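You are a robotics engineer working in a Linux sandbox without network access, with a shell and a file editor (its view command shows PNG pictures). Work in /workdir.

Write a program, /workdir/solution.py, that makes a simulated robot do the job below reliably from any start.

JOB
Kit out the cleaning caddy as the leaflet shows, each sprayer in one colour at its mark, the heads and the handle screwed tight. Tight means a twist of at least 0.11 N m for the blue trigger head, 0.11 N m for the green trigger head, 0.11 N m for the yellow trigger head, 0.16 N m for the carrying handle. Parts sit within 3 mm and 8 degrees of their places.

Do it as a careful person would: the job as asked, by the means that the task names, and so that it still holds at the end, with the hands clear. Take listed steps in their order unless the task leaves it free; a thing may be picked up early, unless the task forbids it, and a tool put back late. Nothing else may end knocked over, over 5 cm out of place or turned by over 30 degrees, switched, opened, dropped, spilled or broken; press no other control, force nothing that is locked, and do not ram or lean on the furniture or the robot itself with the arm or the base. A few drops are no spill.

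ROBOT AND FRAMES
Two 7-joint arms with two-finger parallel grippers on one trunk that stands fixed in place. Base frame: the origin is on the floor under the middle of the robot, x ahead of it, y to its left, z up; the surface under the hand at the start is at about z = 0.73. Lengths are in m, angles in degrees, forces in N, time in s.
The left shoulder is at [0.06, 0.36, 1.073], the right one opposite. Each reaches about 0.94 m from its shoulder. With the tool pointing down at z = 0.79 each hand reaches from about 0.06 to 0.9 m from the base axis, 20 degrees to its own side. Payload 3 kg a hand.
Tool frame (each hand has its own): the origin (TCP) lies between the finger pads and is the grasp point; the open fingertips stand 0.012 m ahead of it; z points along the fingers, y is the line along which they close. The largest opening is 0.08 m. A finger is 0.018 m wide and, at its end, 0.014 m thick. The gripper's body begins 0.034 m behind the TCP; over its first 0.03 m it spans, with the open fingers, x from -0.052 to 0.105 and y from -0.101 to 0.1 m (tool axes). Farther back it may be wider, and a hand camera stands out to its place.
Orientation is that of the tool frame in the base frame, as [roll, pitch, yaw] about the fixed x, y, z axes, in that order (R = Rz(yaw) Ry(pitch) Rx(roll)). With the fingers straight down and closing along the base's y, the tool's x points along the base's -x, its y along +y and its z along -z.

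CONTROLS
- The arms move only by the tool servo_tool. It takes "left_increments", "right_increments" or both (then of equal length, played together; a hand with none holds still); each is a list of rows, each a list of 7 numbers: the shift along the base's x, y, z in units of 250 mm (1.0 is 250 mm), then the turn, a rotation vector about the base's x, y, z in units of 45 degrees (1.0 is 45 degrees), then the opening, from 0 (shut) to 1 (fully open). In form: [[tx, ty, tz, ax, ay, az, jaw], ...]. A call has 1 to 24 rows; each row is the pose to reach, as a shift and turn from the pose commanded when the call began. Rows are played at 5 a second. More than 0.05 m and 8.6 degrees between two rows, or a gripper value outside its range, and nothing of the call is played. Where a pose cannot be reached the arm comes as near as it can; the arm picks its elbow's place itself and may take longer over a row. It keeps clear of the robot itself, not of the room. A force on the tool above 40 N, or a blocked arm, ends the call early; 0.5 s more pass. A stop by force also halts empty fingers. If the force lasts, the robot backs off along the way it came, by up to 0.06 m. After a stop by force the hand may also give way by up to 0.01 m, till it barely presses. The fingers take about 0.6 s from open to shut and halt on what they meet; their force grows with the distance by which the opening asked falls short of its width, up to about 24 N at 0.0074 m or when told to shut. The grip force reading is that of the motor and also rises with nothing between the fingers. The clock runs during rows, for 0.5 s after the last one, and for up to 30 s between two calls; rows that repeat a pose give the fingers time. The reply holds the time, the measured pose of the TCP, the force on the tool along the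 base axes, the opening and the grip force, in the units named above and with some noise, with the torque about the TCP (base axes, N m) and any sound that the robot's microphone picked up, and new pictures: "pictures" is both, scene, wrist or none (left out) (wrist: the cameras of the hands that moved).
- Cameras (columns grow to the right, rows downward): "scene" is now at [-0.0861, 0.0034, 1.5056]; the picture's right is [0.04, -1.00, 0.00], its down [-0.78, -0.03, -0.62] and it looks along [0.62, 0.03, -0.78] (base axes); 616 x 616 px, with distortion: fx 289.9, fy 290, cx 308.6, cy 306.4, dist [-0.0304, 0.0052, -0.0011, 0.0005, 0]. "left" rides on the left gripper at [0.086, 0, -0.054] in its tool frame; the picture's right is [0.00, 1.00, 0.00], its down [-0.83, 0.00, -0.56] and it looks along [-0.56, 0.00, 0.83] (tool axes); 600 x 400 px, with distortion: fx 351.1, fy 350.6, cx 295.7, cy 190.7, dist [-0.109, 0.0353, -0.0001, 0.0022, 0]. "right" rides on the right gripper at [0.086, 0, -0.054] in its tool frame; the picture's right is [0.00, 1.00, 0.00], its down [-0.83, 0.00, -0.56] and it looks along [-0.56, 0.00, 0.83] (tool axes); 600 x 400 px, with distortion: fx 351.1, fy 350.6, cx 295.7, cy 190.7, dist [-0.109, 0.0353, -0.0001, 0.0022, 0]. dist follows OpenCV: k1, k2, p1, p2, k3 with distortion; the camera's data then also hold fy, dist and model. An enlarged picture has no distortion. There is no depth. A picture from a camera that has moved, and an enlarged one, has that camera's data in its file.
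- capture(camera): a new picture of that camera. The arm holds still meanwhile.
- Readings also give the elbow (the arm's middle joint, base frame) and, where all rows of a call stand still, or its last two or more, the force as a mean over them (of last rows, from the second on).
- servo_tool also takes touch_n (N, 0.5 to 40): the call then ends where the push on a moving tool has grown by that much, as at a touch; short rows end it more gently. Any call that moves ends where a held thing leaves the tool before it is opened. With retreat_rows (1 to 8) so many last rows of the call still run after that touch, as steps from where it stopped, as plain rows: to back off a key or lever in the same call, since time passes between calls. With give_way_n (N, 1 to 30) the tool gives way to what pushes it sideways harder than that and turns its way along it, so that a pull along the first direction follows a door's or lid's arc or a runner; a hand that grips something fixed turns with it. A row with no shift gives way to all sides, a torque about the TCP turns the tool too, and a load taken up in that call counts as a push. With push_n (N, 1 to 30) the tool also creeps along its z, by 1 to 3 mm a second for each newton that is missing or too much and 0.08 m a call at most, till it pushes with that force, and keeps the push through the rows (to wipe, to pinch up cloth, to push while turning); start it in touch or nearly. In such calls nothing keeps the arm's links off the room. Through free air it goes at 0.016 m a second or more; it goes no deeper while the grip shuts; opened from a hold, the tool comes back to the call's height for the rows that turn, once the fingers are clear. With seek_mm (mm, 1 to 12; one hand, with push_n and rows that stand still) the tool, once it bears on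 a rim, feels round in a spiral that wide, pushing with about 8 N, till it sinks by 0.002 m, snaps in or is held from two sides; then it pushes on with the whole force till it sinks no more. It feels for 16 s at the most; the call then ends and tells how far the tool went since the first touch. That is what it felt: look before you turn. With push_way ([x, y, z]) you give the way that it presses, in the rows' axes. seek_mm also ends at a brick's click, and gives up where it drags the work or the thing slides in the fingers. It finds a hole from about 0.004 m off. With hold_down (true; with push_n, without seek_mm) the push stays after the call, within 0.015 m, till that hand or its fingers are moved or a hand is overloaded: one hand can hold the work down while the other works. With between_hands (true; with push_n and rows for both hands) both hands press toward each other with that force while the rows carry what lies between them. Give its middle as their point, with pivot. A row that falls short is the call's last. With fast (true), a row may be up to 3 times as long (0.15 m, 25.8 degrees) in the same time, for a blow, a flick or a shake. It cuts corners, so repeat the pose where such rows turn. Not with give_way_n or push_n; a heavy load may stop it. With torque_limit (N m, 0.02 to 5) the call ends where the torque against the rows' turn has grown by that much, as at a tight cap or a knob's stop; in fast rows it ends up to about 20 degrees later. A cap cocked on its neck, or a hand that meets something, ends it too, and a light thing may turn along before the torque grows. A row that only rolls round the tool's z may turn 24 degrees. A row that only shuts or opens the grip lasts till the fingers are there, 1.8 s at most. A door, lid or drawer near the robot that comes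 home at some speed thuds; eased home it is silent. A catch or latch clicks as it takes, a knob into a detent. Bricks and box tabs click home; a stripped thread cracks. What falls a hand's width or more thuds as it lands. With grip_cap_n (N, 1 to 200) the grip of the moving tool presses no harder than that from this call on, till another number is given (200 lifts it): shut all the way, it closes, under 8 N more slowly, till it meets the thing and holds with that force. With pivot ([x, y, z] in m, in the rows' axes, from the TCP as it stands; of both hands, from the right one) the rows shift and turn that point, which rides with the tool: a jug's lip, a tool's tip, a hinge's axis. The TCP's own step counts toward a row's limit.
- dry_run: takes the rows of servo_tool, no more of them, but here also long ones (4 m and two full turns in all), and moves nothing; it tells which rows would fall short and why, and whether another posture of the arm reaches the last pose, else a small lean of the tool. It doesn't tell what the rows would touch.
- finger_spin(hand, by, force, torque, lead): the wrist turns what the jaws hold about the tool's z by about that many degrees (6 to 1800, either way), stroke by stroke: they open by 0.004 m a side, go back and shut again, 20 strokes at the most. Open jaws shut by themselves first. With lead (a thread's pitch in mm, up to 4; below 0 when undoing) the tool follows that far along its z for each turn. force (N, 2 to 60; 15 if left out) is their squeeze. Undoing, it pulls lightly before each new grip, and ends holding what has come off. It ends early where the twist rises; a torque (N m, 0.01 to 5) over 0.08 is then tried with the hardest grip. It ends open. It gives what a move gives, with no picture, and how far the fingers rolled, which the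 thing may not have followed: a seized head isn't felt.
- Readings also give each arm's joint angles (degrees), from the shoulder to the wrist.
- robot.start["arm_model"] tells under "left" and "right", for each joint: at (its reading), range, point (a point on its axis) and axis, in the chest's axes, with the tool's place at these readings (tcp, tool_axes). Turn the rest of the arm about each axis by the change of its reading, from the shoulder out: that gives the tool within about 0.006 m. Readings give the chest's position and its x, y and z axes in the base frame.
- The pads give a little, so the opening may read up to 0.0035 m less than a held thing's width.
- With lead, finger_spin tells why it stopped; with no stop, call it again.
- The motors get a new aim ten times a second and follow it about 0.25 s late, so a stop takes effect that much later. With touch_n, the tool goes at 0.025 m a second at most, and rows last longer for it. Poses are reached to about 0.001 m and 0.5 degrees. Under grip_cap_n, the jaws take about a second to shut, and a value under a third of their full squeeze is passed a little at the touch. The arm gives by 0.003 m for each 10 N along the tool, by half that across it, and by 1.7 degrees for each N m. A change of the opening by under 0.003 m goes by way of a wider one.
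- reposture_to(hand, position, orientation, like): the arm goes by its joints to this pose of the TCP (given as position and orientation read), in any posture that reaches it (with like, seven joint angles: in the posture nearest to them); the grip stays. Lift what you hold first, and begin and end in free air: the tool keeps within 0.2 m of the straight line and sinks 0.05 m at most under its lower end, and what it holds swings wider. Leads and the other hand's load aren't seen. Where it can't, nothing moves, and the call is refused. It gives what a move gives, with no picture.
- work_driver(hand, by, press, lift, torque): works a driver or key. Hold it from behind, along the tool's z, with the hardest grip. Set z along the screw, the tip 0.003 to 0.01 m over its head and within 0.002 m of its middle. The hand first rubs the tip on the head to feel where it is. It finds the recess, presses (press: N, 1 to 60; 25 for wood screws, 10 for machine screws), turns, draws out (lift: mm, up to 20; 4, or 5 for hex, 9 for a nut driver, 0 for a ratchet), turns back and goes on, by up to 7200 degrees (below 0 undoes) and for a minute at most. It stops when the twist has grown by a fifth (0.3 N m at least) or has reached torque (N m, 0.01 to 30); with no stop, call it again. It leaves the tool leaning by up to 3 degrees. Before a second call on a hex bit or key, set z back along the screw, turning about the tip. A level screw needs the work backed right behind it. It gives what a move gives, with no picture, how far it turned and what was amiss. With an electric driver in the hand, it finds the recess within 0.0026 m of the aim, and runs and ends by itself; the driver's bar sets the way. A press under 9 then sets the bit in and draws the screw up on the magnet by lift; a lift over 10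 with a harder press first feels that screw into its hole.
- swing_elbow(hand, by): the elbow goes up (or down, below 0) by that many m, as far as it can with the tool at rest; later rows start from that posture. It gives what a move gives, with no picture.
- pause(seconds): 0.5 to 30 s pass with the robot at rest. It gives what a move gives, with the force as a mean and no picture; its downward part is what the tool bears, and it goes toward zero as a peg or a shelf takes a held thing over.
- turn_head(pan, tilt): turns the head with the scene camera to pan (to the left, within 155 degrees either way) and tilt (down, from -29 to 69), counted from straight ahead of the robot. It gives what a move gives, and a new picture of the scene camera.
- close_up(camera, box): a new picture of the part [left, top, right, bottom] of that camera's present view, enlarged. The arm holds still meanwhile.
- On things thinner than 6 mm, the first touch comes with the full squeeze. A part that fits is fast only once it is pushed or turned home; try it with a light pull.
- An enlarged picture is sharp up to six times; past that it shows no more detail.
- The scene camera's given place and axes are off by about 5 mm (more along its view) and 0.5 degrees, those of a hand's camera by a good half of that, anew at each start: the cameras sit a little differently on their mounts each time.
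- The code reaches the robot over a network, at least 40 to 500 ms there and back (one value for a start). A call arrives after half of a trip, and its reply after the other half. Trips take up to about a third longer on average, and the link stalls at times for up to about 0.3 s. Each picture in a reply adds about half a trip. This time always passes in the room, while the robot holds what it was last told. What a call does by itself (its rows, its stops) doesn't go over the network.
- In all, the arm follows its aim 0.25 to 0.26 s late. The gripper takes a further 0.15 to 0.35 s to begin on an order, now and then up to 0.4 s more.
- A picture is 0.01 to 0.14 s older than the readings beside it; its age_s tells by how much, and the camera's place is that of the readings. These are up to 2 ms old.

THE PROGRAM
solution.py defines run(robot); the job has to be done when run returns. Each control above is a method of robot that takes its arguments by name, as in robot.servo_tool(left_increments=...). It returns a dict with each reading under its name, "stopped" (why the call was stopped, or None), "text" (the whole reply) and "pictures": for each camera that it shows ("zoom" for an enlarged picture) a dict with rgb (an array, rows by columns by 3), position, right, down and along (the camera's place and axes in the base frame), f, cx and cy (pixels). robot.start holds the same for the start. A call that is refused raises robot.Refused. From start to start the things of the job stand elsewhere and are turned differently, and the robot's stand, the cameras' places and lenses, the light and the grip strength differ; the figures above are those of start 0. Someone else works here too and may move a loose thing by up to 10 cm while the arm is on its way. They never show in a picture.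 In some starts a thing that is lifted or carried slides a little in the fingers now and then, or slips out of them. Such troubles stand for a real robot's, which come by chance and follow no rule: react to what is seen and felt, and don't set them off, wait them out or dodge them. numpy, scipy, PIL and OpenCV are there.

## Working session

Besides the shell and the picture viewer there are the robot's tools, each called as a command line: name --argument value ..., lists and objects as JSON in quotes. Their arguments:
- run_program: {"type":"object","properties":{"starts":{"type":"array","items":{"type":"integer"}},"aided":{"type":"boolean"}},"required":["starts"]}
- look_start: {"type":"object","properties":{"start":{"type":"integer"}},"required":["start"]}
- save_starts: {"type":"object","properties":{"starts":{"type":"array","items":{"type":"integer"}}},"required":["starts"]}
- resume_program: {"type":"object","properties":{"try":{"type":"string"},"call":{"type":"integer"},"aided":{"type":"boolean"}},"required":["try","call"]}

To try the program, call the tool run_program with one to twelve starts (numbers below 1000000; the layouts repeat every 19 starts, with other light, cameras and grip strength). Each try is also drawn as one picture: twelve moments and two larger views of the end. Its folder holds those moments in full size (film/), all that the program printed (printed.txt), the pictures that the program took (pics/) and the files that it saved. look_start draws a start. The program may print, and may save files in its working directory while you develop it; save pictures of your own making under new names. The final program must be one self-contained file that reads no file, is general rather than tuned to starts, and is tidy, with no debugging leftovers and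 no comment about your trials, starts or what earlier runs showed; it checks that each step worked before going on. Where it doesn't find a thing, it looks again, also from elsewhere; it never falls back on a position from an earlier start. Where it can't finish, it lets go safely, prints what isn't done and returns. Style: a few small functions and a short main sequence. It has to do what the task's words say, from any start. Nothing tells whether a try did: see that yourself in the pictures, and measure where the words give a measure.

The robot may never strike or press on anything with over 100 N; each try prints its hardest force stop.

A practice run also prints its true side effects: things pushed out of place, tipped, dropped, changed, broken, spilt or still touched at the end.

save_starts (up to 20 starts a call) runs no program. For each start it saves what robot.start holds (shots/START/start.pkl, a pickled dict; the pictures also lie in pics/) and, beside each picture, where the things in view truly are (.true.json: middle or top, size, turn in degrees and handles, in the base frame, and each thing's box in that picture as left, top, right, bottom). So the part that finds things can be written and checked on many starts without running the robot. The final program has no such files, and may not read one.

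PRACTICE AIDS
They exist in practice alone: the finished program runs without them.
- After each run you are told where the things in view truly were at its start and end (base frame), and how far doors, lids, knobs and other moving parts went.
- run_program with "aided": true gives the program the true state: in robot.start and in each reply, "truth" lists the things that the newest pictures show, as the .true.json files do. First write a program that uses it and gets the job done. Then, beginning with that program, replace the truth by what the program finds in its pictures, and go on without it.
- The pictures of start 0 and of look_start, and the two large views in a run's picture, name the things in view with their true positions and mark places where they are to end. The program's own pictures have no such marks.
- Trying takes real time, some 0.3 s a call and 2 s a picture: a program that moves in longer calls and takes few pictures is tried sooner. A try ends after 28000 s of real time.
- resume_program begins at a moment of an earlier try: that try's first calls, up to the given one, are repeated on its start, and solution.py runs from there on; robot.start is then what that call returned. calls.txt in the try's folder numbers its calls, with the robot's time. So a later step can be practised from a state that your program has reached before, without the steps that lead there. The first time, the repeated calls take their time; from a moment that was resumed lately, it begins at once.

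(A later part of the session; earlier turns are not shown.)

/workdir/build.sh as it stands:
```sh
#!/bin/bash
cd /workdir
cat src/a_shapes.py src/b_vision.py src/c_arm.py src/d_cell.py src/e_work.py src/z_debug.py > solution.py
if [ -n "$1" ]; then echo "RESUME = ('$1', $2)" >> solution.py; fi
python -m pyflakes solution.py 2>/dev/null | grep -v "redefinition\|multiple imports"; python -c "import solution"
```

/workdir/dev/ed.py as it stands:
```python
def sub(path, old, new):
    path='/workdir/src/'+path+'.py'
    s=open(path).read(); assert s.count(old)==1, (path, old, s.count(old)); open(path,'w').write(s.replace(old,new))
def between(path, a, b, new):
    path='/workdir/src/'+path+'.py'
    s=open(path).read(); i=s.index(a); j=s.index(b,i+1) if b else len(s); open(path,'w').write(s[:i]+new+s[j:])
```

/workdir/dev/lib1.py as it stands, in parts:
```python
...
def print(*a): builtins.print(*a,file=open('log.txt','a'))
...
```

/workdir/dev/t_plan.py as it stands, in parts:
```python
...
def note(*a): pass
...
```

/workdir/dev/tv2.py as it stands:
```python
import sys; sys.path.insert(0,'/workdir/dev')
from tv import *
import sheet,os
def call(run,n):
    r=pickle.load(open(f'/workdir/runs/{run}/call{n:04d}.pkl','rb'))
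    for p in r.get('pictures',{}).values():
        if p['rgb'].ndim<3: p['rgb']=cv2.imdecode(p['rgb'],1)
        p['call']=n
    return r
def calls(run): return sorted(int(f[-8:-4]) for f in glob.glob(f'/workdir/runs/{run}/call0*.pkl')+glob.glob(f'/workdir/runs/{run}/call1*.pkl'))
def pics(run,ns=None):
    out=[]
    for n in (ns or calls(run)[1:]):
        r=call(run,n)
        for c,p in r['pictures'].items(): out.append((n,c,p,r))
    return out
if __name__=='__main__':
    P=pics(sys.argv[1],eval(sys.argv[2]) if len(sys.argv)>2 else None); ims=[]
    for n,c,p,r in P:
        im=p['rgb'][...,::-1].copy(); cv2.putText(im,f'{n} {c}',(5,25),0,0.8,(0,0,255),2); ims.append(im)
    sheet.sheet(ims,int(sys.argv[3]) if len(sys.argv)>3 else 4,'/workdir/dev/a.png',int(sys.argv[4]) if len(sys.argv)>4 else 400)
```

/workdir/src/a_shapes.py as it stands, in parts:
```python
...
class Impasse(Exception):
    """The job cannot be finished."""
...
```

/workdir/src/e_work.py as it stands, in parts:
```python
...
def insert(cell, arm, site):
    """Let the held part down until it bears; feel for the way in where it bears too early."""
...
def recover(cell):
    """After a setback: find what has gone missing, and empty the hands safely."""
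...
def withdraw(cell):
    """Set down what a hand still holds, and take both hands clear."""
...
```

```bash
cd /workdir; cat src/d_cell*
```

```text
# ---------------------------------------------------------------- the work place

# Grasp point and width (m), and the part's axis along which the fingers close (None: across a round piece).
Hold = namedtuple("Hold", "point width way")
# Degrees and m until it is tight, and the twist (N m) to apply.
Thread = namedtuple("Thread", "turn travel twist")
# The holds to mount it with, further ones for a fallen part, the tilt from which it rights itself
# (None: it cannot stand), how far (m) it slides in or on, and its thread.
Kind = namedtuple("Kind", "holds more_holds steady depth thread", defaults=[None])


def hold_at(height, width, way=None, x=0):
    return Hold(np.array([x, 0, height]) / 1000, width / 1000, way)


BOTTLE = Kind([hold_at(93, 26.5)], [hold_at(55, 44, 0), hold_at(55, 44, 1)], 14, 0.022)
RING = Kind([hold_at(14, 36)], [], 30, 0.026)
TUBE = Kind([hold_at(105.5, 11)], [hold_at(70, 6), hold_at(30, 6)], None, 0.09)
HEAD = Kind([hold_at(43.5, 19.5, 1)], [hold_at(44, 67, 0, x=-9), hold_at(10, 33), hold_at(44, 19.5, 1, x=-15)],
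            12, 0.014, Thread(738, 0.005, 0.22))
HANDLE = Kind([hold_at(145, 17, 1)], [hold_at(112, 13), hold_at(70, 13)], 0, 0.012, Thread(1440, 0.005, 0.28))
BRUSH = Kind([hold_at(51, 30)], [hold_at(26, 45)], 20, 0.022)
PUMICE = Kind([hold_at(35.5, 34, 1), hold_at(35.5, 59, 0)], [hold_at(22, 34, 1, x) for x in (-18, 0, 18)], 14, 0.022)
FUNNEL = Kind([hold_at(51, 11)], [hold_at(8, 49)], 24, 0.008)
RACK = Kind([hold_at(103, 43, 1)], [], 0, 0)


class Part(Thing):
    """A thing to be mounted on base, with its foot at seat (mm, in the base's frame)."""

    def __init__(self, name, shape, kind, base=None, seat=(0, 0, 0)):
        super().__init__(name, shape)
        self.kind, self.thread = kind, kind.thread
        self.seat = self.entry = self.at(frame(np.array(seat) / 1000), base)
        if self.thread:
            self.entry = self.at(self.seat.place @ frame(self.thread.travel * UP, self.thread.turn), base)
        self.spares, self.turned, self.hold = [], 0, None

    def sits(self, site):
        off = np.linalg.inv(site.pose) @ self.pose
        return np.linalg.norm(off[:3, 3]) < 0.0045 and tilt_of(off) < 6

    def alike(self, site):
        """The site, and the same after each turn that makes no difference."""
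        return [self.at(site.place @ frame(yaw=yaw), site.carrier) for yaw in range(0, 360, self.shape.period or 15)]

    def squared(self, pose, hold, closing):
        """The pose that fingers closing along this line bring the part to."""
        way = across(closing, pose[:3, 2]) if hold.way is None else pose[:3, hold.way]
        return swung(pose, carry(pose, hold.point), way * np.sign(way @ closing), closing)

    def wind(self, turn):
        """Note that the part has gone this far down its thread."""
        self.turned += turn
        left = self.thread.travel * max(1 - self.turned / self.thread.turn, 0)
        self.place = self.seat.place @ frame(left * UP, yaw_of(self.place) - turn)

    def lift(self, site):
        """How far the part has to rise straight up from a site to come free."""
        return 0.024 if site.carrier is None else self.kind.depth + 0.006


WHOLE_TABLE = ((0.16, 1.1), (-0.72, 0.72))


class Cell:
    """The two arms and what is known of the things on the table."""

    def __init__(self, robot):
        self.robot, self.arms = robot, [Arm(robot, "left"), Arm(robot, "right")]
        self.leaflet, self.rack = Thing("leaflet", leaflet_shape()), Part("rack", rack_shape(), RACK)
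        self.caddy = caddy = Thing("caddy", caddy_shape())
        self.marks = Thing("marks", Shape(*MARKS), frame(), caddy)
        bottles = [Part(f"{c} bottle", bottle_shape(c), BOTTLE, caddy, (*SOCKETS[c], 8)) for c in COLOURS]
        pairs = list(zip(COLOURS, bottles))
        rings = [Part(f"{c} neck ring", ring_shape(c), RING, b, (0, 0, 78)) for c, b in pairs]
        self.tubes = [Part(f"dip tube of the {c} bottle", tube_shape(), TUBE, b, (0, 0, 14)) for c, b in pairs]
        heads = [Part(f"{c} trigger head", head_shape(c), HEAD, b, (0, 0, 90)) for c, b in pairs]
        handle = Part("handle", handle_shape(), HANDLE, caddy, (*STUD, 30))
        brush = Part("brush", brush_shape(), BRUSH, caddy, (*BRUSH_POCKET, 8))
        pumice = Part("pumice", pumice_shape(), PUMICE, caddy, (*PUMICE_POCKET, 8))
        funnel = Part("funnel", funnel_shape(), FUNNEL, caddy, (*BOSS, 30))
        self.steps = [bottles, rings, list(self.tubes), heads, [handle], [brush, pumice, funnel]]
        self.loose = [self.leaflet, caddy, self.rack, handle, *heads, *bottles, funnel, brush, *rings, pumice]
        for tube, x in zip(self.tubes, (-0.05, 0, 0.05)):
            tube.spares = [tube.at(frame((x, 0, 0.016)), self.rack)]
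        self.missing = []
        self.trunk = np.vstack([lathe(*[(0.11, z) for z in np.arange(0.74, 1.2, 0.02)], at=arm.shoulder)
                                for arm in self.arms])

    def others(self, *leave_out):
        return [t for t in self.loose + self.tubes if t.place is not None and t not in leave_out]

    def cloud(self, *leave_out):
        return np.vstack([self.trunk] + [carry(t.pose, t.shape.cloud) for t in self.others(*leave_out)])

    def floor(self, point):
        """The height of what lies under a point: the table, or the caddy's top."""
        x, y, _ = abs(carry(np.linalg.inv(self.caddy.pose), point))
        return TABLE + (0.03 if x < 0.15 and y < 0.08 else 0)

    # ------------------------------------------------------------ getting about

    def route(self, arm, goal):
        """Waypoints to the goal: up and away, across at a clear height, and down again."""
        cloud, held = self.cloud(arm.held), arm.held
        hang = np.linalg.norm(carry(held.place, held.shape.corners), axis=1).max() if held else 0.015

        def room(aims):
            for start, end in zip(aims, aims[1:]):
                count = np.ceil(max(np.linalg.norm((end - start)[:3]) / 0.025, abs(end - start)[3:].max() / 12))
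                for aim in np.linspace(start, end, int(count) + 1)[1:]:
                    yield arm.gaps(aim, arm.read("opening") if held else arm.opening, cloud).min()
                    yield part_gap(held, tool_frame(aim) @ held.place, cloud) - 0.01 if held else 1

        def best_back(aim):
            return max((0, 0.05, 0.1, 0.15) if abs(aim[4]) > 3 else [0],
                       key=lambda back: min([0.02, *room(way_up(aim, back, TABLE + 0.2 + hang)[:3])]) - back / 100)

        backs = best_back(arm.aim), best_back(goal)
        for height in np.arange(TABLE + 0.125 + hang, 1.2, 0.02):
            up, down = way_up(arm.aim, backs[0], height), way_up(goal, backs[1], height)[::-1]
            if all(gap > 0.02 for gap in room(up[2:] + down[:2])):
                break
        return up + down

    def travel(self, arm, goal, *first, look=False):
        """Take the arm to the goal by way of first, with the other arm out of the way."""
        for other in self.arms:
            if other is not arm:
                self.park(other)
        here = arm.aim
        arm.aim = first[-1] if first else here
        waypoints, arm.aim = self.route(arm, goal), here
        if stopped := arm.move(*first, *waypoints, look=look):
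            if arm.grips() or not arm.held:
                arm.barred.append(goal)
            raise Trouble(stopped)

    def park(self, arm):
        """Put the arm out to its side, clear of the other one and of the scene camera's view."""
        aim = np.array([0.48, 0.52 * arm.outwards, 1.1, -60 * arm.outwards, 0])
        if np.linalg.norm((arm.aim - aim)[:3]) > 0.02:
            arm.move(*self.route(arm, aim))

    def glance(self, arm, aim):
        arm.opening = arm.opening if arm.held else 0.08
        self.travel(arm, aim, look=True)
        return arm.view()

    def vantage(self, arm, spot, distance, turn, lean):
        """An aim, clear of all things, from which the hand's camera looks at the spot."""
        cloud = self.cloud(arm.held)
        for further in np.arange(0, 0.2, 0.02):
            aim = sighting(spot, distance + further, arm.bearing(spot) - turn * arm.outwards, lean)
            if arm.gaps(aim, 0.08, cloud).min() > 0.03:
                break
        return aim

    def surround(self, spot):
        """Close views of a spot from three sides and from above, as far as an arm reaches them."""
        options = []
        for arm in sorted(self.arms, key=lambda arm: (bool(arm.held), -spot[1] * arm.outwards)):
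            aims = [self.vantage(arm, spot, 0.25, *way) for way in ((-80, 0), (-20, 28), (40, 0), (160, 0))]
            options.append([(arm, aim) for aim in aims if arm.posture(aim)[1] < np.inf and not arm.avoids(aim)])
        return [self.glance(*option) for option in max(options, key=len)]

    # ------------------------------------------------------------ the first look

    def calibrate(self, arm, views):
        """Find how the hand's camera sits on its mount, from pictures of the caddy taken all round it."""
        middle = carry(self.caddy.pose, 0.03 * UP)
        for way in ((0.31, 85, 0), (0.29, 0, 20), (0.31, -85, 0)):
            views.append(self.glance(arm, self.vantage(arm, middle, *way)))
        slack = (10, 10, 0, 0, 0, 2, 3, 3, 3, 0.4, 0.4, 0.4, 0.3)
        if fit(self.caddy, views, self.others(self.caddy), slack, reach=(8, 6, 4, 3, 2, 1.5, 1, 1)) < 0.3:
            raise Trouble("the caddy is not seen clearly")
        arm.mount = views[0].mount

    def overview(self):
        """Two enlarged pictures of the table from the scene camera."""
        whole, views = View(self.robot.start["pictures"]["scene"]), []
        for arm in self.arms:
            self.park(arm)
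        hands = [finger for arm in self.arms for finger in arm.fingers()]
        for y in ((-0.12, 0.62), (-0.62, 0.12)):
            pixels = whole.pixels(np.vstack([box([0.22], y, [TABLE]), box([1.05], y, [TABLE + 0.28])]))
            limits = np.clip([pixels.min(0), pixels.max(0)], 0, whole.size - 1).astype(int)
            reply = self.robot.close_up(camera="scene", box=limits.ravel().tolist())
            views.append(View(reply["pictures"]["zoom"], fingers=hands))
        return views

    def align(self, scene):
        """Find how the scene camera sits on its mount, from where it shows the caddy."""
        seen = self.caddy.at(self.caddy.pose)
        snap(seen, scene, [], (30, 30, 0, 0, 0, 2))
        shift = 1000 * (self.caddy.pose - seen.pose)[:3, 3] @ scene[0].given[:3, :3]
        for view in scene:
            view.mount = view.mount + np.r_[shift / 2, np.degrees([-shift[1], shift[0]]) / 2000, 0, 0]
        fit(self.caddy, scene, [], (0, 0, 0, 0, 0, 0, 4, 4, 6, 0.4, 0.4, 0.5, 0), reach=(10, 8, 6, 4, 3))

    def survey(self):
        """Look over the table with all three cameras, calibrate them, and find every thing."""
        seen = {arm: [self.glance(arm, aim) for aim in lookouts(arm)[:3]] for arm in self.arms}
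        scene = self.overview()
        views = scene + [view for arm in self.arms for view in seen[arm]]
        if not self.recognise(self.caddy, views, reach=(10, 7, 5)):
            self.find(self.caddy)
        self.align(scene)
        if not self.recognise(self.leaflet, scene, reach=(10, 7, 5)):
            self.find(self.leaflet)
        for arm in self.arms[::-1]:
            self.calibrate(arm, seen[arm])
            views += seen[arm][3:]
        self.align(scene)
        fit(self.leaflet, views, [self.caddy], reach=(8, 6, 4, 3))
        self.missing += [thing for thing in self.loose[2:] if not self.recognise(thing, views)]
        if self.rack in self.missing:
            self.find(self.rack)
        for tube in self.tubes:
            tube.carrier, tube.place = self.rack, tube.spares[0].place

    # ------------------------------------------------------------ finding things

    def recognise(self, thing, views, area=WHOLE_TABLE, reach=(6, 5, 3, 2), others=None):
        """Seek a thing standing on the table in these views; where it isn't seen, nothing changes."""
        others = others or self.others(thing)
        found, best = search(thing, views, others, area), 0.3
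        for score, pose in found:
            if score > max(0.3, 0.6 * found[0][0]) and best < 0.75:
                guess = thing.at(pose)
                wide = min(max(8, 300 * thing.shape.radius), 35)
                snap(guess, views, others, (wide, wide, 0, 0, 0, thing.shape.leeway))
                quality = fit(guess, views, others, reach=reach)
                if quality > best:
                    thing.carrier, thing.place, best = None, guess.pose, quality + 0.03
        return best > 0.3

    def backdrop(self, part):
        """The things against which the part's colours cannot be told."""
        return [self.marks if t is self.caddy and part.shape.colour != "wood" else t for t in self.others(part)]

    def identify(self, part, views, spot):
        """Seek a part near a spot, however it lies, in close views; where it isn't seen, nothing changes."""
        others, best, found = self.others(part), 0.5, None
        homes = [site for site in (part.entry, part.seat, *part.spares) if site.ground.place is not None]
        poses = search_tumbled(part, views, self.backdrop(part), spot)
        if part.place is not None and part.carrier:
            poses.insert(0, part.pose)
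        for pose in poses:
            guess = part.at(part.shape.most_upright(pose))
            snap(guess, views, others, (4, 4, 4, 6, 6, 6), frame(guess.middle))
            quality = fit(guess, views, others, TUMBLED, frame(guess.middle))
            if quality > best:
                best, found = quality + 0.01, guess.pose
        if found is None:
            return False
        part.carrier, part.place = None, found
        if part.standing:
            part.place = frame((*found[:2, 3], TABLE), yaw_of(found))
            fit(part, views, others)
        part.rest_on(next((site.carrier for site in homes if part.sits(site)), None))
        part.turned = part.turned if part.carrier else 0
        note("identified", part.name, best, part.pose[:3, 3] * 1000, tilt_of(part.pose), part.carrier and part.carrier.name)
        return True

    def likeliest_spot(self, part, views, tried):
        """Where the part's colour stands out most in these views, away from the spots already tried."""
        spots = box(*[np.arange(*span, 0.008) for span in WHOLE_TABLE], TABLE + np.array([0.012, 0.04, 0.07]))
        maps = [evidence(view, part, self.backdrop(part)) for view in views]
        score = prominence(part, views, maps, spots[:, None])[:, 0]
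        if tried:
            distance = cdist(spots[:, :2], np.array(tried)[:, :2])
            score *= (distance.min(1) > 0.04) / (1 + distance[:, 0] / 0.3)
        return spots[score.argmax()] if score.max() > 0.12 else None

    def find(self, thing):
        """Look for a thing from one place after another, beginning where it was last seen."""
        posts, views, tried, spot = [(arm, aim) for arm in self.arms for aim in lookouts(arm)], [], [], None
        may_fall = thing not in (self.caddy, self.leaflet, self.rack)
        if thing.place is not None:
            last = thing.middle
            posts.sort(key=lambda post: np.linalg.norm(carry(tool_frame(post[1]), CAMERA + 0.48 * SIGHT) - last))
            if may_fall:
                spot = last if thing.carrier else np.r_[last[:2], self.floor(last) + 0.02]
        while posts:
            if spot is not None and len(tried) < 2 + len(views) // 6:
                close = self.surround(spot)
                views += close
                tried.append(spot)
                if self.identify(thing, close, spot):
                    break
            else:
                views.append(self.glance(*posts.pop(0)))
                if not may_fall and self.recognise(thing, views):
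                    break
            spot = self.likeliest_spot(thing, views, tried) if may_fall and len(views) > 1 else None
        else:
            raise Impasse(f"the {thing.name} is nowhere to be seen")
        self.missing = [other for other in self.missing if other is not thing]
        for view in views:
            self.look_around(view, thing.middle, thing)

    def spot(self, thing, view):
        """Measure a thing in a close view, and seek it anew where it is no longer in its place."""
        before, others = thing.place, self.others(thing)
        if thing.carrier:
            quality = measure(thing, view, others, (3, 3, 2, 2, 2, 5), (5, 5, 4, 0, 0, 10), doubt=0.4)
        elif thing.standing:
            quality = measure(thing, view, others, STANDING, (14, 14, 0, 0, 0, thing.shape.leeway))
        else:
            quality = measure(thing, view, others, STANDING, (8, 8, 0, 0, 0, 10), frame(thing.middle), doubt=0.5)
        if quality < 0.6 and self.shows(thing, view) < -0.1:
            quality = 0
        if quality < 0.6 and thing.standing:
            rival = thing.at(before)
            if self.recognise(rival, [view], before[:2, 3:] + [-0.15, 0.15], others=others):
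                if (better := fit(rival, [view], others)) > max(quality + 0.07, 0.45):
                    thing.place, quality = rival.place, better
        thing.place = thing.shape.spun_like(thing.place, before) if quality >= 0.35 else before
        return quality >= 0.35

    def confirm(self, thing, view, within):
        """Measure a thing that has to be within this distance of where it was believed to be."""
        before = thing.pose
        if not self.spot(thing, view):
            self.missing.append(thing)
            raise Trouble(f"the {thing.name} is gone from its place")
        if thing.shape.apart(thing.pose, before) > within:
            raise Trouble(f"the {thing.name} has moved")

    def look_around(self, view, spot, *leave_out):
        """Make sure that the things near a spot are still where they were."""
        for thing in self.others(self.leaflet, *leave_out):
            if not thing.carrier and np.linalg.norm((thing.middle - spot)[:2]) < 0.25 and self.shows(thing, view) < -0.3:
                self.confirm(thing, view, 0.01)

    def shows(self, thing, view):
        """From -1 to 1: how well the colours in the view bear out that the thing is in its place."""
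        maps = evidence(view, thing, [t for t in self.others(thing) if t is not thing.carrier])
        maps.pop("white", None)
        return likeness(thing, view, maps, thing.pose[None], halo=False)[0] if maps else 1


def lookouts(arm):
    """Aims from which the hand's camera sees a good part of the table."""
    spots = [(0.42, 0.26, 0, 24), (0.74, 0.26, 0, 6), (0.5, 0.33, -60, 0), (0.4, 0.05, -50, 10), (0.4, 0.42, 50, 10),
             (0.68, 0.1, -80, 10), (0.68, 0.4, 70, 10), (0.3, 0.2, 0, 40)]
    return [sighting(np.array([x, y * arm.outwards, TABLE]), 0.48, yaw * arm.outwards, lean) for x, y, yaw, lean in spots]


def part_gap(part, pose, cloud):
    local = carry(np.linalg.inv(pose), cloud)
    return min(s.gap(local) for s in part.shape.solids)


def nearby(cloud, point):
    """The part of the cloud that a hand at this point, or its forearm, may come near."""
    return cloud[np.linalg.norm((cloud - point)[:, :2], axis=1) < np.where(cloud[:, 2] > TABLE + 0.04, 0.5, 0.3)]
```

```bash
cd /workdir; cat src/e_work*
```

```text
# ---------------------------------------------------------------- choosing a grasp

Plan = namedtuple("Plan", "cost arm hold pick place site")
LEANS = (0, 12, -12, 24, -24, 34, -34, 44, -44, -50, 55)


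def grasp(cell, pose, hold, yaw, lean):
    """The aim for a hold: the fingertips reach no further down the part than upright ones, nor to the floor."""
    axis = pose[:3, 2]
    slant = np.degrees(np.arccos(np.clip(-tool_frame([0, 0, 0, yaw, lean])[:3, 2] @ axis, -1, 1)))
    point = carry(pose, hold.point) + (tip_depth(slant) - tip_depth(0)) * axis
    up = across(UP, axis) if abs(axis[2]) < 0.7 else UP
    return np.r_[point + up / up[2] * max(cell.floor(point) + tip_depth(lean) + 0.0015 - point[2], 0), yaw, lean]


def laps(aim):
    return [aim + [0, 0, 0, lap, 0] for lap in (-360, 0, 360) if abs(aim[3] + lap) < 280]


def grasps(cell, pose, hold, lean):
    """The aims with this lean whose fingers close as the hold needs."""
    if hold.way is None:
        first = heading(pose[:, 2]) if tilt_of(pose) > 6 else yaw_of(pose)
        yaws = [yaw for yaw in first + np.arange(0, 360, 15) if abs(frame(yaw=yaw)[:, 1] @ pose[:, 2]) < 0.14]
    else:
        yaws = [heading(pose[:, hold.way]) + side for side in (-90, 90) if abs(pose[2, hold.way]) < 0.4]
    aims = [grasp(cell, pose, hold, wrap(yaw), lean) for yaw in yaws]
    return [lap for aim in aims if np.linalg.norm(aim[:3] - carry(pose, hold.point)) < 0.011 for lap in laps(aim)]


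def placings(grip, goals):
    """Each goal with each aim that has a part there which sits in the hand as grip says."""
    for site in goals:
        tool = site.pose @ np.linalg.inv(grip)
        if abs(tool[2, 1]) < 0.4 and tool[2, 2] < -0.17:
            yield from ((site, aim) for aim in laps(aim_of(tool, 0)))


def lean_cost(lean):
    return (abs(lean) / 14) ** 1.5 / 2


def strain(arm, part, site, hold, aim, cloud):
    """How awkward it is to hold the part at a site with this aim and to lift it away (inf: impossible)."""
    way = way_up(raised(aim, part.lift(site)), 0.1, TABLE + 0.16 + part.shape.top)
    cost = max(arm.posture(point)[1] for point in [aim, *way]) + 10 * arm.avoids(aim)
    if cost == np.inf or aim[2] - tip_depth(aim[4]) < TABLE + 0.001:
        return np.inf
    gaps = np.min([arm.gaps(point, hold.width + 0.016, cloud) for point in (aim, way[0])], axis=0)
    if abs(aim[4]) > 3 and gaps.min() >= 0.004:
        grip = np.linalg.inv(tool_frame(aim)) @ site.pose
        leaning_on = 0 if site.carrier else max(0.006 - part_gap(part, site.pose, cloud), 0)
        gaps = np.r_[gaps, leaning_on + min(part_gap(part, tool_frame(point) @ grip, cloud)
                                            for point in np.linspace(*way[:2], 6)[1:])]
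    return np.inf if gaps.min() < 0.004 else cost + np.sum(np.maximum(2.2 - gaps / 0.01, 0) ** 2)


def plan_move(cell, part, start, goals, leans=LEANS, without=None):
    """The easiest way to take the part from start to one of the goals, or None."""
    best, cloud, known = Plan(np.inf, *[None] * 5), cell.cloud(part, without), {}
    itself, around = carry(start.pose, part.shape.cloud), lru_cache(None)(lambda site: nearby(cloud, site.middle))
    holds = [(hold, 0) for hold in part.kind.holds]
    if goals and not goals[0].carrier and not start.standing:
        holds += [(hold, 2) for hold in part.kind.more_holds]

    def cost_at(arm, site, hold, aim):
        key = (arm, hold.width, *np.round(aim * [1000, 1000, 1000, 1, 1]))
        if key not in known:
            known[key] = strain(arm, part, site, hold, aim, around(site))
        return known[key]

    for lean, (hold, extra) in itertools.product(leans, holds):
        picks = grasps(cell, start.pose, hold, lean) if lean_cost(lean) + extra < best.cost else []
        for pick, arm in itertools.product(picks, cell.arms):
            cost = lean_cost(lean) + extra + abs(pick[3] - arm.aim[3]) / 200 + 0.7 * (arm.aim[1] * arm.outwards > 0.42)
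            if cost >= best.cost or cost + cost_at(arm, start, hold, pick) >= best.cost:
                continue
            if (extra or start.fallen) and arm.gaps(pick, hold.width + 0.012, itself).min() < 0.002:
                continue
            cost, tool = cost + cost_at(arm, start, hold, pick), tool_frame(pick)
            for site, place in placings(np.linalg.inv(tool) @ part.squared(start.pose, hold, tool[:3, 1]), goals):
                total = cost + lean_cost(place[4]) + abs(place[3] - pick[3]) / 200 + min(tilt_of(site.pose), 30) / 8
                if total < best.cost and total + cost_at(arm, site, hold, place) < best.cost:
                    best = Plan(total + cost_at(arm, site, hold, place), arm, hold, pick, place, site)
    return best if best.arm else None


def spare_sites(cell, part, *tilts):
    """Places with room to put the part down, righted until one of these tilts is left."""
    cloud, sites = cell.cloud(part), []
    spots = box(np.arange(0.32, 0.73, 0.04), np.arange(-0.44, 0.45, 0.04), [TABLE])
    merit = np.minimum(cdist(spots[:, :2], cloud[:, :2]).min(1), 0.14)
    merit -= 0.1 * np.linalg.norm(spots - (0.48, part.pose[1, 3] / 2, TABLE), axis=1)
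    for _ in range(5):
        spot = spots[merit.argmax()]
        merit[np.linalg.norm(spots - spot, axis=1) < 0.15] = -np.inf
        for tilt, yaw in itertools.product(set(tilts), range(0, 360, 30)):
            pose = frame(yaw=yaw) @ swung(part.pose, np.zeros(3), part.pose[:3, 2], UP, tilt)
            corners = carry(pose, part.shape.corners)
            sites.append(part.at(frame(spot - [*corners[:, :2].mean(0), corners[:, 2].min()]) @ pose))
    return [site for site in sites if part_gap(part, site.pose, cloud) > 0.02]


def goals_of(cell, part):
    """Where the part should go next: to its entry, unless it first has to be stood up on the table."""
    steady = part.kind.steady
    if part.fallen and steady is not None:
        return spare_sites(cell, part, 0, steady / 2, steady)
    return part.alike(part.entry)


def stopovers(cell, part):
    """Where the part can be put for a while, lying or standing as it does now."""
    if part.spares and not part.fallen:
        return part.spares
    sites = spare_sites(cell, part, tilt_of(part.pose) if part.fallen else 0)
    return [site for k, site in enumerate(sites)
            if all(part.shape.apart(site.pose, earlier.pose) > 0.002 for earlier in sites[max(k - 11, 0):k])]


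def plan_clearing(cell, part, site):
    """A move of a neighbour that keeps the hand from holding the part at this site."""
    def distance(thing):
        return cdist(carry(thing.pose, thing.shape.cloud)[:, :2], site.middle[None, :2]).min()

    rack = cell.rack
    if not rack.spares:  # the rack is no part of the caddy, so it is shifted only a little
        rack.spares = [rack.at(frame(shift) @ rack.pose) for shift in lathe((0.033, 0), sides=8)]
    loose = [t for t in cell.others(part) if isinstance(t, Part) and not t.carrier and distance(t) < 0.2]
    loose = [t for t in loose if all(other.carrier is not t for other in cell.others())]
    for other in sorted(loose, key=lambda t: (not plan_move(cell, part, site, [site], without=t), distance(t))):
        for spare in sorted(stopovers(cell, other), key=lambda s: -min(distance(s), 0.2)):
            if distance(spare) > distance(other) + 0.01 and part_gap(other, spare.pose, cell.cloud(other)) > 0.008:
                if plan := plan_move(cell, other, other, [spare] if other is rack else other.alike(spare)):
                    return other, plan
    raise Impasse(f"there is no room to grasp the {part.name}")


def plan_detour(cell, part):
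    """A move that brings the part nearer to being mounted: of a neighbour out of its way, or to a stopover."""
    for site in (part, part.entry):
        if not plan_move(cell, part, site, [site]):
            return plan_clearing(cell, part, site)
    goals, options = goals_of(cell, part), []
    for site in stopovers(cell, part):
        if len(options) < 8 and (plan := plan_move(cell, part, part, part.alike(site))):
            if onward := plan_move(cell, part, site, goals):
                options.append((plan.cost + onward.cost, plan))
    return (part, min(options, key=lambda option: option[0])[1]) if options else plan_clearing(cell, part, part)


# ---------------------------------------------------------------- picking and placing

def take(cell, part, plan):
    """Grasp the part, by what the hand's camera shows on the way down."""
    arm, hold, planned = plan.arm, plan.hold, part.pose

    def aim():
        return grasp(cell, part.pose, hold, plan.pick[3] + yaw_of(part.pose @ np.linalg.inv(planned)), plan.pick[4])

    arm.opening = min(hold.width + 0.016, 0.08)
    cell.travel(arm, backed(aim(), 0.045), look=True)
    view = arm.view()
    for thing in dict.fromkeys((part.ground, part)):
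        cell.confirm(thing, view, 0.01)
    cell.look_around(view, part.middle, part.ground)
    met = arm.move(backed(aim(), 0.045), aim(), step=0.005, touch_n=6, look=True)
    if not met or np.linalg.norm((arm.aim - aim())[:3]) < 0.003:
        cell.confirm(part, arm.view(), 0.003)
        arm.play(arm.rest(0.0))
    if abs(arm.read("opening") - hold.width) > 0.004:
        arm.barred.append(arm.aim)
        cell.missing.append(part)
        raise Trouble(f"the {part.name} could not be grasped")
    part.pose = part.squared(part.pose, hold, arm.pose[:3, 1])
    part.rest_on(arm)
    part.place[1, 3] -= carry(part.place, hold.point)[1]
    arm.held, part.hold = part, hold


def let_go(arm, look=False):
    """Open the fingers and draw them back."""
    arm.held = None
    arm.play(arm.rest(min(arm.read("opening") + 0.014, 0.08)))
    arm.move(raised(arm.aim, 0.004), backed(raised(arm.aim, 0.004), 0.042), step=0.02, look=look)


def gauge(cell, arm):
    """Measure how the held part sits in the fingers: as before, unless the picture shows that it has slid."""
    part, view, closing = arm.held, arm.view(), arm.pose[:3, 1]
    axis, others = across(part.pose[:3, 2], closing), cell.others(part)
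    about = frame(arm.pose[:3, 3], axes=np.c_[np.cross(closing, axis), closing, axis])
    kept, slid, spin = part.at(part.pose), part.at(part.pose), 0.3 if part.hold.way else 8
    quality = fit(kept, [view], others, (2, 0.3, 0, 0.3, 3, spin), about)
    better = measure(slid, view, others, (3, 0.3, 4, 0.3, 5, spin), (12, 0, 18, 0, 22, 0), about) - 0.06
    if max(quality, better) > 0.35:
        part.pose = part.shape.spun_like((slid if better > quality else kept).pose, part.pose)


def holding(arm, site, yaw):
    """The aim, near this yaw, at which the held part is just over the site."""
    part = arm.held
    aim = aim_of(site.pose @ np.linalg.inv(part.place), yaw)
    aim[:3] += (site.pose - tool_frame(aim) @ part.place)[:3, 3]
    return raised(aim, part.lift(site))


def line_up(cell, arm, site):
    """The aim that has the held part just over the site, by what the camera shows of both."""
    part, base = arm.held, site.carrier
    gauge(cell, arm)
    if base:
        cell.confirm(base.ground, arm.view(), 0.012)
    if base and base.carrier:
        fit(base, [arm.view()], cell.others(base), (1, 1, 0, 0, 0, 1), reach=REACH[1:])
    aim = holding(arm, site, arm.aim[3])
    seated = raised(aim, -part.lift(site))
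    if arm.posture(seated)[1] == np.inf or arm.gaps(seated, arm.read("opening"), cell.cloud(part)).min() < 0:
        raise Trouble(f"the {part.name} has slid too far in the fingers")
    return aim


def head_for(arm, aim):
    """Waypoints to an aim close ahead: onto the line of its fingers, then along it."""
    return backed(aim, max((aim - arm.aim)[:3] @ tool_frame(aim)[:3, 2], 0)), aim


def approach(cell, arm, site):
    """Bring the held part down to just over the site; return the aim that centres it there."""
    for _ in range(4):
        aim = line_up(cell, arm, site)
        if np.linalg.norm((aim - arm.aim)[:3]) < 0.003 and np.abs(aim - arm.aim)[3:].max() < 2:
            return aim
        if arm.move(*head_for(arm, aim), step=0.01, touch_n=5, look=True):
            arm.move(backed(raised(arm.aim, 0.005), 0.012), look=True)
        check_grip(arm)
    raise Trouble(f"the {arm.held.name} cannot be lined up")


def check_grip(arm):
    if not arm.grips():
        raise Trouble(f"the {arm.held.name} has slipped out")


def insert(cell, arm, site):
    """Let the held part down until it bears; feel for the way in where it bears too early."""
    part = arm.held

    def is_in():
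        check_grip(arm)
        note("miss", part.name, (part.pose - site.pose)[:3, 3] * 1000)
        return (part.pose - site.pose)[2, 3] < (0.005 if part.thread else 0.003)

    for _ in range(3):
        above = approach(cell, arm, site)
        arm.move(above, raised(above, -part.lift(site) - 0.003), step=0.005, touch_n=4)
        if not is_in():
            arm.play(arm.rest() * 2, push_n=6, seek_mm=3, push_way=[0, 0, -1])
        if not is_in():
            gauge(cell, arm)
        if is_in():
            return
        arm.move(raised(arm.aim, above[2] + 0.01 - arm.aim[2]), look=True)
    raise Trouble(f"the {part.name} does not go in")


def lower(cell, arm, site):
    """Let the held part down at a site: into or onto another thing, or until it touches the table."""
    if site.carrier:
        insert(cell, arm, site)
    else:
        above = line_up(cell, arm, site)
        arm.move(*head_for(arm, above), raised(above, -arm.held.lift(site) - 0.01), step=0.005, touch_n=3)
        check_grip(arm)


def release(cell, arm, part, site):
    """Let go of the part and measure whether it sits at the site."""
    turn = yaw_of(np.linalg.inv(site.pose) @ part.pose)
    part.carrier, part.place = site.carrier, site.place @ frame(yaw=turn)
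    let_go(arm, look=True)
    view, others, upright = arm.view(), cell.others(part), part.place
    if not site.carrier:
        if not (site.standing and cell.spot(part, view)):
            cell.missing.append(part)
        return
    cell.spot(site.ground, view)
    quality = measure(part, view, others, (2, 2, 2, 2, 2, 10), (5, 5, 12, 10, 10, 10), doubt=0.35)
    note("settled", part.name, quality, (part.pose - site.pose)[:3, 3] * 1000, tilt_of(part.pose), wrap(yaw_of(part.pose) - yaw_of(site.pose)))
    if quality < 0.3 or not part.sits(site):
        cell.missing.append(part)
        raise Trouble(f"the {part.name} does not seem to be seated")
    part.place = upright
    fit(part, [view], others, (1, 1, 0, 0, 0, 5), reach=REACH[1:])


def fetch(cell, part, plan):
    """Fetch the part and let it down at the plan's site, still holding it."""
    arm, lift = plan.arm, part.lift(part)
    take(cell, part, plan)
    cell.travel(arm, backed(holding(arm, plan.site, plan.place[3]), 0.03), raised(arm.aim, lift), look=True)
    lower(cell, arm, plan.site)


# ---------------------------------------------------------------- screwing

def stroke(arm, part):
    """Turn the part as far as the wrist goes, slowly toward the thread's end; tell whether it stopped."""
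    lowest, left = arm.bearing(arm.aim) + arm.roll_range[0] + 30, part.thread.turn - part.turned
    start, stopped = arm.aim[3], None
    for yaw, pace in ((max(lowest, start - left + 40), 15), (lowest, 4 if left > -60 else 8)):
        if yaw < arm.aim[3] - 0.5 and not stopped:
            rows = arm.stretch(np.r_[arm.aim[:4], 0]) + arm.stretch(np.r_[arm.aim[:3], yaw, 0], turn=pace)
            stopped = arm.play(rows, push_n=4, torque_limit=0.12)
    part.wind(start - arm.aim[3])
    return stopped


def regrasp(arm, part):
    """Let go, turn the hand back by half a turn above the part, and grasp it again."""
    width = arm.read("opening")
    again = np.r_[carry(part.pose, part.hold.point), arm.aim[3] + 180, 0]
    rows = arm.rest(width + 0.028) + arm.stretch(raised(again, 0.03) - [0, 0, 0, 180, 0]) + arm.rest()
    rows += arm.stretch(raised(again, 0.03), turn=22.5) + arm.rest() + arm.stretch(again, 0.015) + arm.rest(0.0)
    if arm.play(rows) or abs(arm.read("opening") - width) > 0.003:
        raise Trouble(f"the {part.name} could not be grasped again")


def tighten(arm, part):
    """Turn on in small steps until the twist is ample; tell whether it came to be."""
    twists, wanted = [0], part.thread.twist
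    while len(twists) < 10 and min(twists[-2:]) < wanted and twists[-1] < wanted + 0.1:
        arm.play(arm.stretch(np.r_[arm.aim[:3], arm.aim[3] - 2.5, 0]) + arm.rest())
        twists.append(arm.read("ft_torque")[2])
        part.wind(2.5)
    note("tightened", part.name, part.turned, twists)
    return twists[-1] >= wanted


def screw(cell, part):
    """Turn the part that sits on its thread down it, half a turn to a stroke, until it is tight."""
    arm = part.carrier
    if arm in cell.arms and (abs(arm.aim[4]) > 2.5 or np.linalg.norm((arm.pose - part.pose)[:2, 3]) > 0.003):
        release(cell, arm, part, part.entry)
    if part.carrier not in cell.arms:
        plan = plan_move(cell, part, part, [part], leans=[0])
        if plan is None:
            raise Impasse(f"no hand can turn the {part.name}")
        take(cell, part, plan)
    arm, arm.held = part.carrier, None
    part.rest_on(part.seat.carrier)
    while part.turned < part.thread.turn + 400:
        if stroke(arm, part) and tighten(arm, part):
            return release(cell, arm, part, part.seat)
        regrasp(arm, part)
    raise Impasse(f"the thread of the {part.name} does not take")


# ---------------------------------------------------------------- the job

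def choose(cell, todo):
    """The part to move next, and the plan for it."""
    plans = []
    for part in sorted(todo, key=lambda part: not part.fallen):
        if plan := plan_move(cell, part, part, goals_of(cell, part)):
            plans.append((part, plan))
            if plan.cost < 4 or part.fallen or todo is cell.steps[-1]:
                return part, plan
    return min(plans, key=lambda pair: pair[1].cost) if plans else plan_detour(cell, todo[0])


def advance(cell, todo):
    """Mount one of these parts, or make way for one."""
    part = next((part for part in todo if part.carrier is part.seat.carrier), None)
    if part is None:
        part, plan = choose(cell, todo)
        note("plan", part.name, plan.arm.side, plan.cost, plan.hold.width, plan.pick, plan.place, tilt_of(part.pose), tilt_of(plan.site.pose), plan.site.carrier and plan.site.carrier.name)
        fetch(cell, part, plan)
        if not (part.thread and plan.site.carrier):
            release(cell, plan.arm, part, plan.site)
        if plan.site.ground is not cell.caddy:
            return
    if part.thread:
        screw(cell, part)
    todo.remove(part)


def put_aside(cell, arm):
    """Put the held part down wherever that is easiest."""
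    part, cloud = arm.held, cell.cloud(arm.held)
    sites = [alike for site in part.spares for alike in part.alike(site)]
    sites += spare_sites(cell, part, 0, min(part.kind.steady or 0, tilt_of(part.pose)), tilt_of(part.pose))
    cost, site, aim = min(((strain(arm, part, site, part.hold, aim, cloud) + lean_cost(aim[4]) + tilt_of(site.pose) / 4
                            + abs(aim[3] - arm.aim[3]) / 100 + 20 * (not site.carrier), site, aim)
                           for site, aim in placings(part.place, sites)), key=lambda option: option[0])
    if cost == np.inf:
        raise Impasse(f"there is no room to put the {part.name} down")
    cell.travel(arm, backed(holding(arm, site, aim[3]), 0.1), look=True)
    lower(cell, arm, site)
    release(cell, arm, part, site)


def recover(cell):
    """After a setback: find what has gone missing, and empty the hands safely."""
    for arm in cell.arms:
        if arm.held and not arm.grips():
            arm.held.rest_on(None)
            cell.missing.append(arm.held)
            arm.held = None
        if not arm.held and arm.opening == 0:
            let_go(arm)
    while cell.missing or any(arm.held for arm in cell.arms):
        if cell.missing:
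            cell.find(cell.missing[0])
        else:
            put_aside(cell, next(arm for arm in cell.arms if arm.held))


def work(cell):
    """Take the leaflet's steps in their order, recovering from setbacks."""
    cell.survey()
    for todo in cell.steps:
        for _ in range(len(todo) + 14):
            try:
                recover(cell)
                if todo:
                    advance(cell, todo)
            except Trouble as trouble:
                print(f"Setback: {trouble}.")
                note("SETBACK", trouble)
            if not todo:
                break
        else:
            raise Impasse("too many setbacks")


def withdraw(cell):
    """Set down what a hand still holds, and take both hands clear."""
    for arm in cell.arms:
        if arm.held and arm.grips():
            arm.move(raised(arm.aim, TABLE - arm.aim[2]), step=0.005, touch_n=3)
        if arm.opening == 0:
            let_go(arm)
        cell.park(arm)


def run(robot):
    cell = Cell(robot)
    try:
        work(cell)
    except (Trouble, Impasse) as trouble:
        print(f"Stopped: {trouble}. Not done: {', '.join(part.name for step in cell.steps for part in step)}.")
    withdraw(cell)
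```

```bash
cd /workdir; cat src/z_debug*; cat dev/plan.sh; cat dev/t_plan.py; cat dev/lg.sh; cat dev/ed.py
```

```text
# ======== development only
import pickle, time, traceback
np.set_printoptions(precision=2, suppress=True, linewidth=200)
_S = dict(n=0, clock=0, truth={})
def _fmt(a):
    if isinstance(a, (float, np.floating)): return f"{a:.2f}"
    if isinstance(a, (tuple, list)): return "(" + " ".join(_fmt(x) for x in a) + ")"
    return str(a)
def note(*a):
    with open("log.txt", "a") as f: f.write(f"[{_S['n']} {_S['clock']:.0f}] " + " ".join(_fmt(x) for x in a) + "\n")
def _err(thing):
    key = thing.name.replace(" bottle", "-banded bottle") if "tube" not in thing.name else "dip tube"
    T = [t for t in _S["truth"].get("now", []) if key in t["name"]]
    if not T: return ""
    mid = (thing.shape.corners.max(0) + thing.shape.corners.min(0)) / 2
    if "caddy" in key: mid[2] = 0.021
    c = carry(thing.pose, mid); t = min(T, key=lambda t: np.linalg.norm(c - t["centre"]))
    y = wrap(yaw_of(thing.pose) - t["yaw"], thing.shape.period) if thing.shape.period else 0
    return f"ERR {((c - t['centre']) * 1000).round(1)} yaw {y:.1f} tilt {tilt_of(thing.pose):.1f}/{t['tilt']}"
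_fit, _search, _run, _shows = fit, search, run, Cell.shows
def fit(thing, views, others, slack=STANDING, about=None, reach=REACH):
    a = thing.pose; q = _fit(thing, views, others, slack, about, reach)
    note("  fit", thing.name, len(views), "q", q, "d", ((thing.pose - a)[:3, 3] * 1000).round(1), _err(thing), views[0].mount if len(slack) > 6 else "")
    with open("fits.pkl", "ab") as f:
        pickle.dump(dict(n=_S["n"], name=thing.name, start=a, end=thing.pose, slack=slack, about=about, reach=reach, q=q, views=[(v.call, v.mount, [x.pose for x in v.fingers]) for v in views], others=[(o.name, o.pose) for o in others]), f)
    return q
def search(thing, views, others, area, *a):
    s = _search(thing, views, others, area, *a); note("  search", thing.name, len(views), [a for a, b in s]); return s
def _shows2(self, thing, view):
    s = _shows(self, thing, view); note("  shows", thing.name, s); return s
Cell.shows = _shows2
_vinit = View.__init__
def _vinit2(self, picture, *a, **k):
    _vinit(self, picture, *a, **k); self.call = picture.get("call", 0)
View.__init__ = _vinit2
class _Spy:
    def __init__(s, robot):
        s.robot, s.start, s.Refused = robot, robot.start, robot.Refused
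        pickle.dump(dict(robot.start), open("call0000.pkl", "wb"))
    def __getattr__(s, name):
        def call(**k):
            r = getattr(s.robot, name)(**k); _S["n"] += 1; _S["clock"] = r.get("clock", _S["clock"])
            if r.get("truth"): _S["truth"]["now"] = r["truth"]
            side = "left" if "left_increments" in k else "right" if "right_increments" in k else None
            for p in r.get("pictures", {}).values(): p["call"] = _S["n"]
            keep = dict(r); keep["args"] = (name, k)
            keep["pictures"] = {c: {**p, "rgb": cv2.imencode(".png", p["rgb"])[1]} for c, p in r.get("pictures", {}).items()}
            pickle.dump(keep, open(f"call{_S['n']:04d}.pkl", "wb"))
            if side:
                extra = [l for l in r["text"].split("\n") if not l.startswith(("left", "right", "chest", "head", "clock", "stopped in", "stops so"))]
                note(side[0].upper(), len(k[side + "_increments"]), {a: b for a, b in k.items() if a in ("touch_n", "push_n", "seek_mm")} or "", "p", r[side + "_position"], "o", r[side + "_orientation"], "F", r[side + "_force"], "Tz", r[side + "_ft_torque"][2], "w", f'{r[side + "_opening"]*1000:.1f}', "q", [int(x) for x in r[side + "_joint angles"]], (r["stopped"] or "")[15:80], extra or "")
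            return r
        return call
_fmt0 = _fmt
def _fmt(a):
    if isinstance(a, list) and len(a) == 3 and all(isinstance(x, float) for x in a): return str(a).replace(" ", "")
    return _fmt0(a)
RESUME = None
_advance, _survey = advance, Cell.survey
def _save(cell):
    nm = lambda c: None if c is None else c.side if isinstance(c, Arm) else c.name
    pickle.dump(dict(things={t.name: {**{k: v for k, v in vars(t).items() if k in ("place", "turned")}, "carrier": nm(t.carrier)} for t in cell.loose + cell.tubes},
                     todo=[p.name for s in cell.steps for p in s],
                     arms={a.side: {k: getattr(a, k) for k in ("sent", "aim", "opening", "mount")} for a in cell.arms}), open(f"state{_S['n']:04d}.pkl", "wb"))
def advance(cell, todo):
    _save(cell); note("ADVANCE"); return _advance(cell, todo)
def _survey2(cell):
    if not RESUME: return _survey(cell)
    st = pickle.load(open(f"/workdir/runs/{RESUME[0]}/state{RESUME[1]:04d}.pkl", "rb")); _S["n"] = RESUME[1]
    by = {t.name: t for t in cell.loose + cell.tubes}; by[None] = None
    for name, d in st["things"].items():
        vars(by[name]).update({**d, "carrier": by[d["carrier"]]})
    for s in cell.steps: s[:] = [p for p in s if p.name in st["todo"]]
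    for a in cell.arms: vars(a).update(st["arms"][a.side])
Cell.survey = _survey2
def run(robot):
    if RESUME:
        robot.start.update({k: v for k, v in pickle.load(open(f"/workdir/runs/{RESUME[0]}/call0000.pkl", "rb")).items() if k not in robot.start})
    t = time.process_time()
    try: _run(_Spy(robot))
    except Exception: note(traceback.format_exc()); print(traceback.format_exc()[-600:])
    note("cpu", time.process_time() - t)
export OMP_NUM_THREADS=1 OPENBLAS_NUM_THREADS=1; (python dev/t_plan.py "${A:-range(0,19,2)}" $1 > dev/o1.txt 2>&1 & python dev/t_plan.py "${B:-range(1,19,2)}" $1 > dev/o2.txt 2>&1; wait); cat dev/o1.txt dev/o2.txt
import sys; sys.path.insert(0,'dev')
from tv2 import *
exec(src('a_shapes','b_vision','c_arm','d_cell','e_work')); g=globals()
def note(*a): pass
X={}
for f in glob.glob('dev/extra?.pkl'): X.update(pickle.load(open(f,'rb')))
for s in range(14,19):
    st=pickle.load(open(sorted(glob.glob(f'runs/019_start{s}/state*.pkl'))[0],'rb'))
    for n,d in st['things'].items(): X[s,n]=d['place']
class Fake:
    def __init__(s,st): s.start=st
def make(s):
    cell=Cell(Fake(pickle.load(open(f'shots/{s}/start.pkl' if s<14 else f'runs/019_start{s}/call0000.pkl','rb'))))
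    for t in cell.loose: t.pose=X[s,t.name]
    for tube,x in zip(cell.tubes,(-0.05,0,0.05)): tube.carrier,tube.place=cell.rack,frame((x,0,0.016))
    return cell
def short(t): return (t.name[:1]+t.name.split()[-1][:1] if " " in t.name else t.name[:3]) if 'tube' not in t.name else 't'
def tag(p,pl):
    a,b=round(pl.pick[4]),round(pl.place[4])
    return short(p)+f':{pl.arm.side[0]}{pl.cost:.0f}'+(f'/{a}' if a or b else '')+(f'>{b}' if a!=b else '')
def fetch(cell,p,pl):
    out.append(('' if pl.site.ground is cell.caddy else 'VIA-')+tag(p,pl)); p.carrier,p.place=pl.site.carrier,pl.site.place; cell.last=pl
    if not p.carrier and 1<tilt_of(p.place)<35: p.place=frame((*p.place[:2,3],TABLE),yaw_of(p.place))
def screw(cell,p):
    if abs(cell.last.place[4])>1: q=plan_move(cell,p,p,[p],[0]); out.append('('+(tag(p,q) if q else 'NONE')+')')
    p.place=p.seat.place
def release(*a): pass
LIE={'bottle':[(90,0)],'tube':[(84,0)],'head':[(102,90),(102,-90),(75,0)],'handle':[(94.4,90)],'funnel':[(112,0)],'brush':[(90,0)],'pumice':[(90,0)],'ring':[(0,0)]}
def tip(cell,p,rng):
    tilt,spin=[v for k,v in LIE.items() if k in p.name][-1 if 'tube' not in p.name else 1][0] if 0 else (lambda v:v[rng.integers(len(v))])(LIE['tube'] if 'tube' in p.name else next(v for k,v in LIE.items() if k in p.name))
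    cloud=cell.cloud(p)
    while True:
        f=rng.uniform(); xy=p.pose[:2,3]*f+p.entry.pose[:2,3]*(1-f)+rng.normal(0,0.05,2)
        pose=frame(yaw=rng.uniform(0,360))@nudge(np.r_[0,0,0,0,tilt,0])@frame(yaw=spin); c=carry(pose,p.shape.corners)
        fl=cell.floor(np.r_[xy,0]); pose=frame(np.r_[xy,fl+0.001]-[*c[:,:2].mean(0),c[:,2].min()])@pose
        if part_gap(p,pose,cloud)>0.0005: break
    p.carrier,p.place=None,pose; out.append(f'| {short(p)}~{tilt:.0f}@{xy[0]:.2f},{xy[1]:.2f}{"C" if fl>TABLE else ""}')
if __name__=='__main__':
  for s in eval(sys.argv[1]):
    cell=make(s); out=[]; t0=time.process_time(); rng=np.random.default_rng(s+int(sys.argv[2]) if len(sys.argv)>2 else 0); tipped=set()
    for step in cell.steps:
      while step:
        if len(sys.argv)>2: todo=[step[0]]; tip(cell,todo[0],rng)
        else: todo=step
        try:
          for k in range(9):
            if todo: advance(cell,todo)
          if todo: raise Impasse('LOOP')
        except Impasse as e:
          out.append('FAIL '+str(e)[:18])
          for p in todo: p.carrier,p.place=p.seat.carrier,p.seat.place
          todo.clear()
        if len(sys.argv)>2: step.pop(0)
    print(s,f'{time.process_time()-t0:.0f}s',' '.join(out),flush=True)
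#!/bin/bash
# lg.sh run from to [grep]
awk -v a=$2 -v b=$3 '{n=substr($1,2)+0; if (substr($1,1,1)!="[" || (n>=a && n<=b)) print}' runs/$1/log.txt | sed -E 's/ +/ /g; s/\[ /[/g; s/ \]/]/g; s/ o \[[^]]*,([^],]*)\]/ y\1/; s/ q \([^)]*\)//; s/trigger //; s/neck //; s/dip tube of the ([a-z]*) bottle/\1 tube/; s/ tilt 0.0\/0 *$//; s/ 1 q / q/; s/ Tz -?0.0[0-4]//; s/\{.touch_n.: ([0-9.]+)\}/t\1/' | grep -E "${4:-.}" | cut -c1-${W:-170}
def sub(path, old, new):
    path='/workdir/src/'+path+'.py'
    s=open(path).read(); assert s.count(old)==1, (path, old, s.count(old)); open(path,'w').write(s.replace(old,new))
def between(path, a, b, new):
    path='/workdir/src/'+path+'.py'
    s=open(path).read(); i=s.index(a); j=s.index(b,i+1) if b else len(s); open(path,'w').write(s[:i]+new+s[j:])
```

```bash
cd /workdir; python - <<'E'
import sys; sys.path.insert(0,'dev')
from ed import *
between('e_work','def work(cell):','def withdraw(cell):','''def persist(step, *arguments):
    """Try a step until it goes through without a setback."""
    for _ in range(8):
        try:
            return step(*arguments)
        except Trouble as trouble:
            print(f"Setback: {trouble}.")
            note("SETBACK", trouble)
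    raise Impasse("too many setbacks")


def work(cell):
    """Take the leaflet's steps in their order."""
    persist(cell.survey)
    for todo in cell.steps:
        for _ in range(len(todo) + 10):
            if todo:
                persist(advance, cell, todo)
        if todo:
            raise Impasse(f"the {todo[0].name} cannot be brought to its place")


''')
sub('e_work','''    """Mount one of these parts, or make way for one."""
''','''    """Mount one of these parts, or make way for one."""
    recover(cell)
''')
sub('d_cell','self.missing += [thing for thing in self.loose[2:]','self.missing = [thing for thing in self.loose[2:]')
sub('e_work','except (Trouble, Impasse) as trouble:','except Impasse as trouble:')
E
./build.sh
```

```text
(no output)
```

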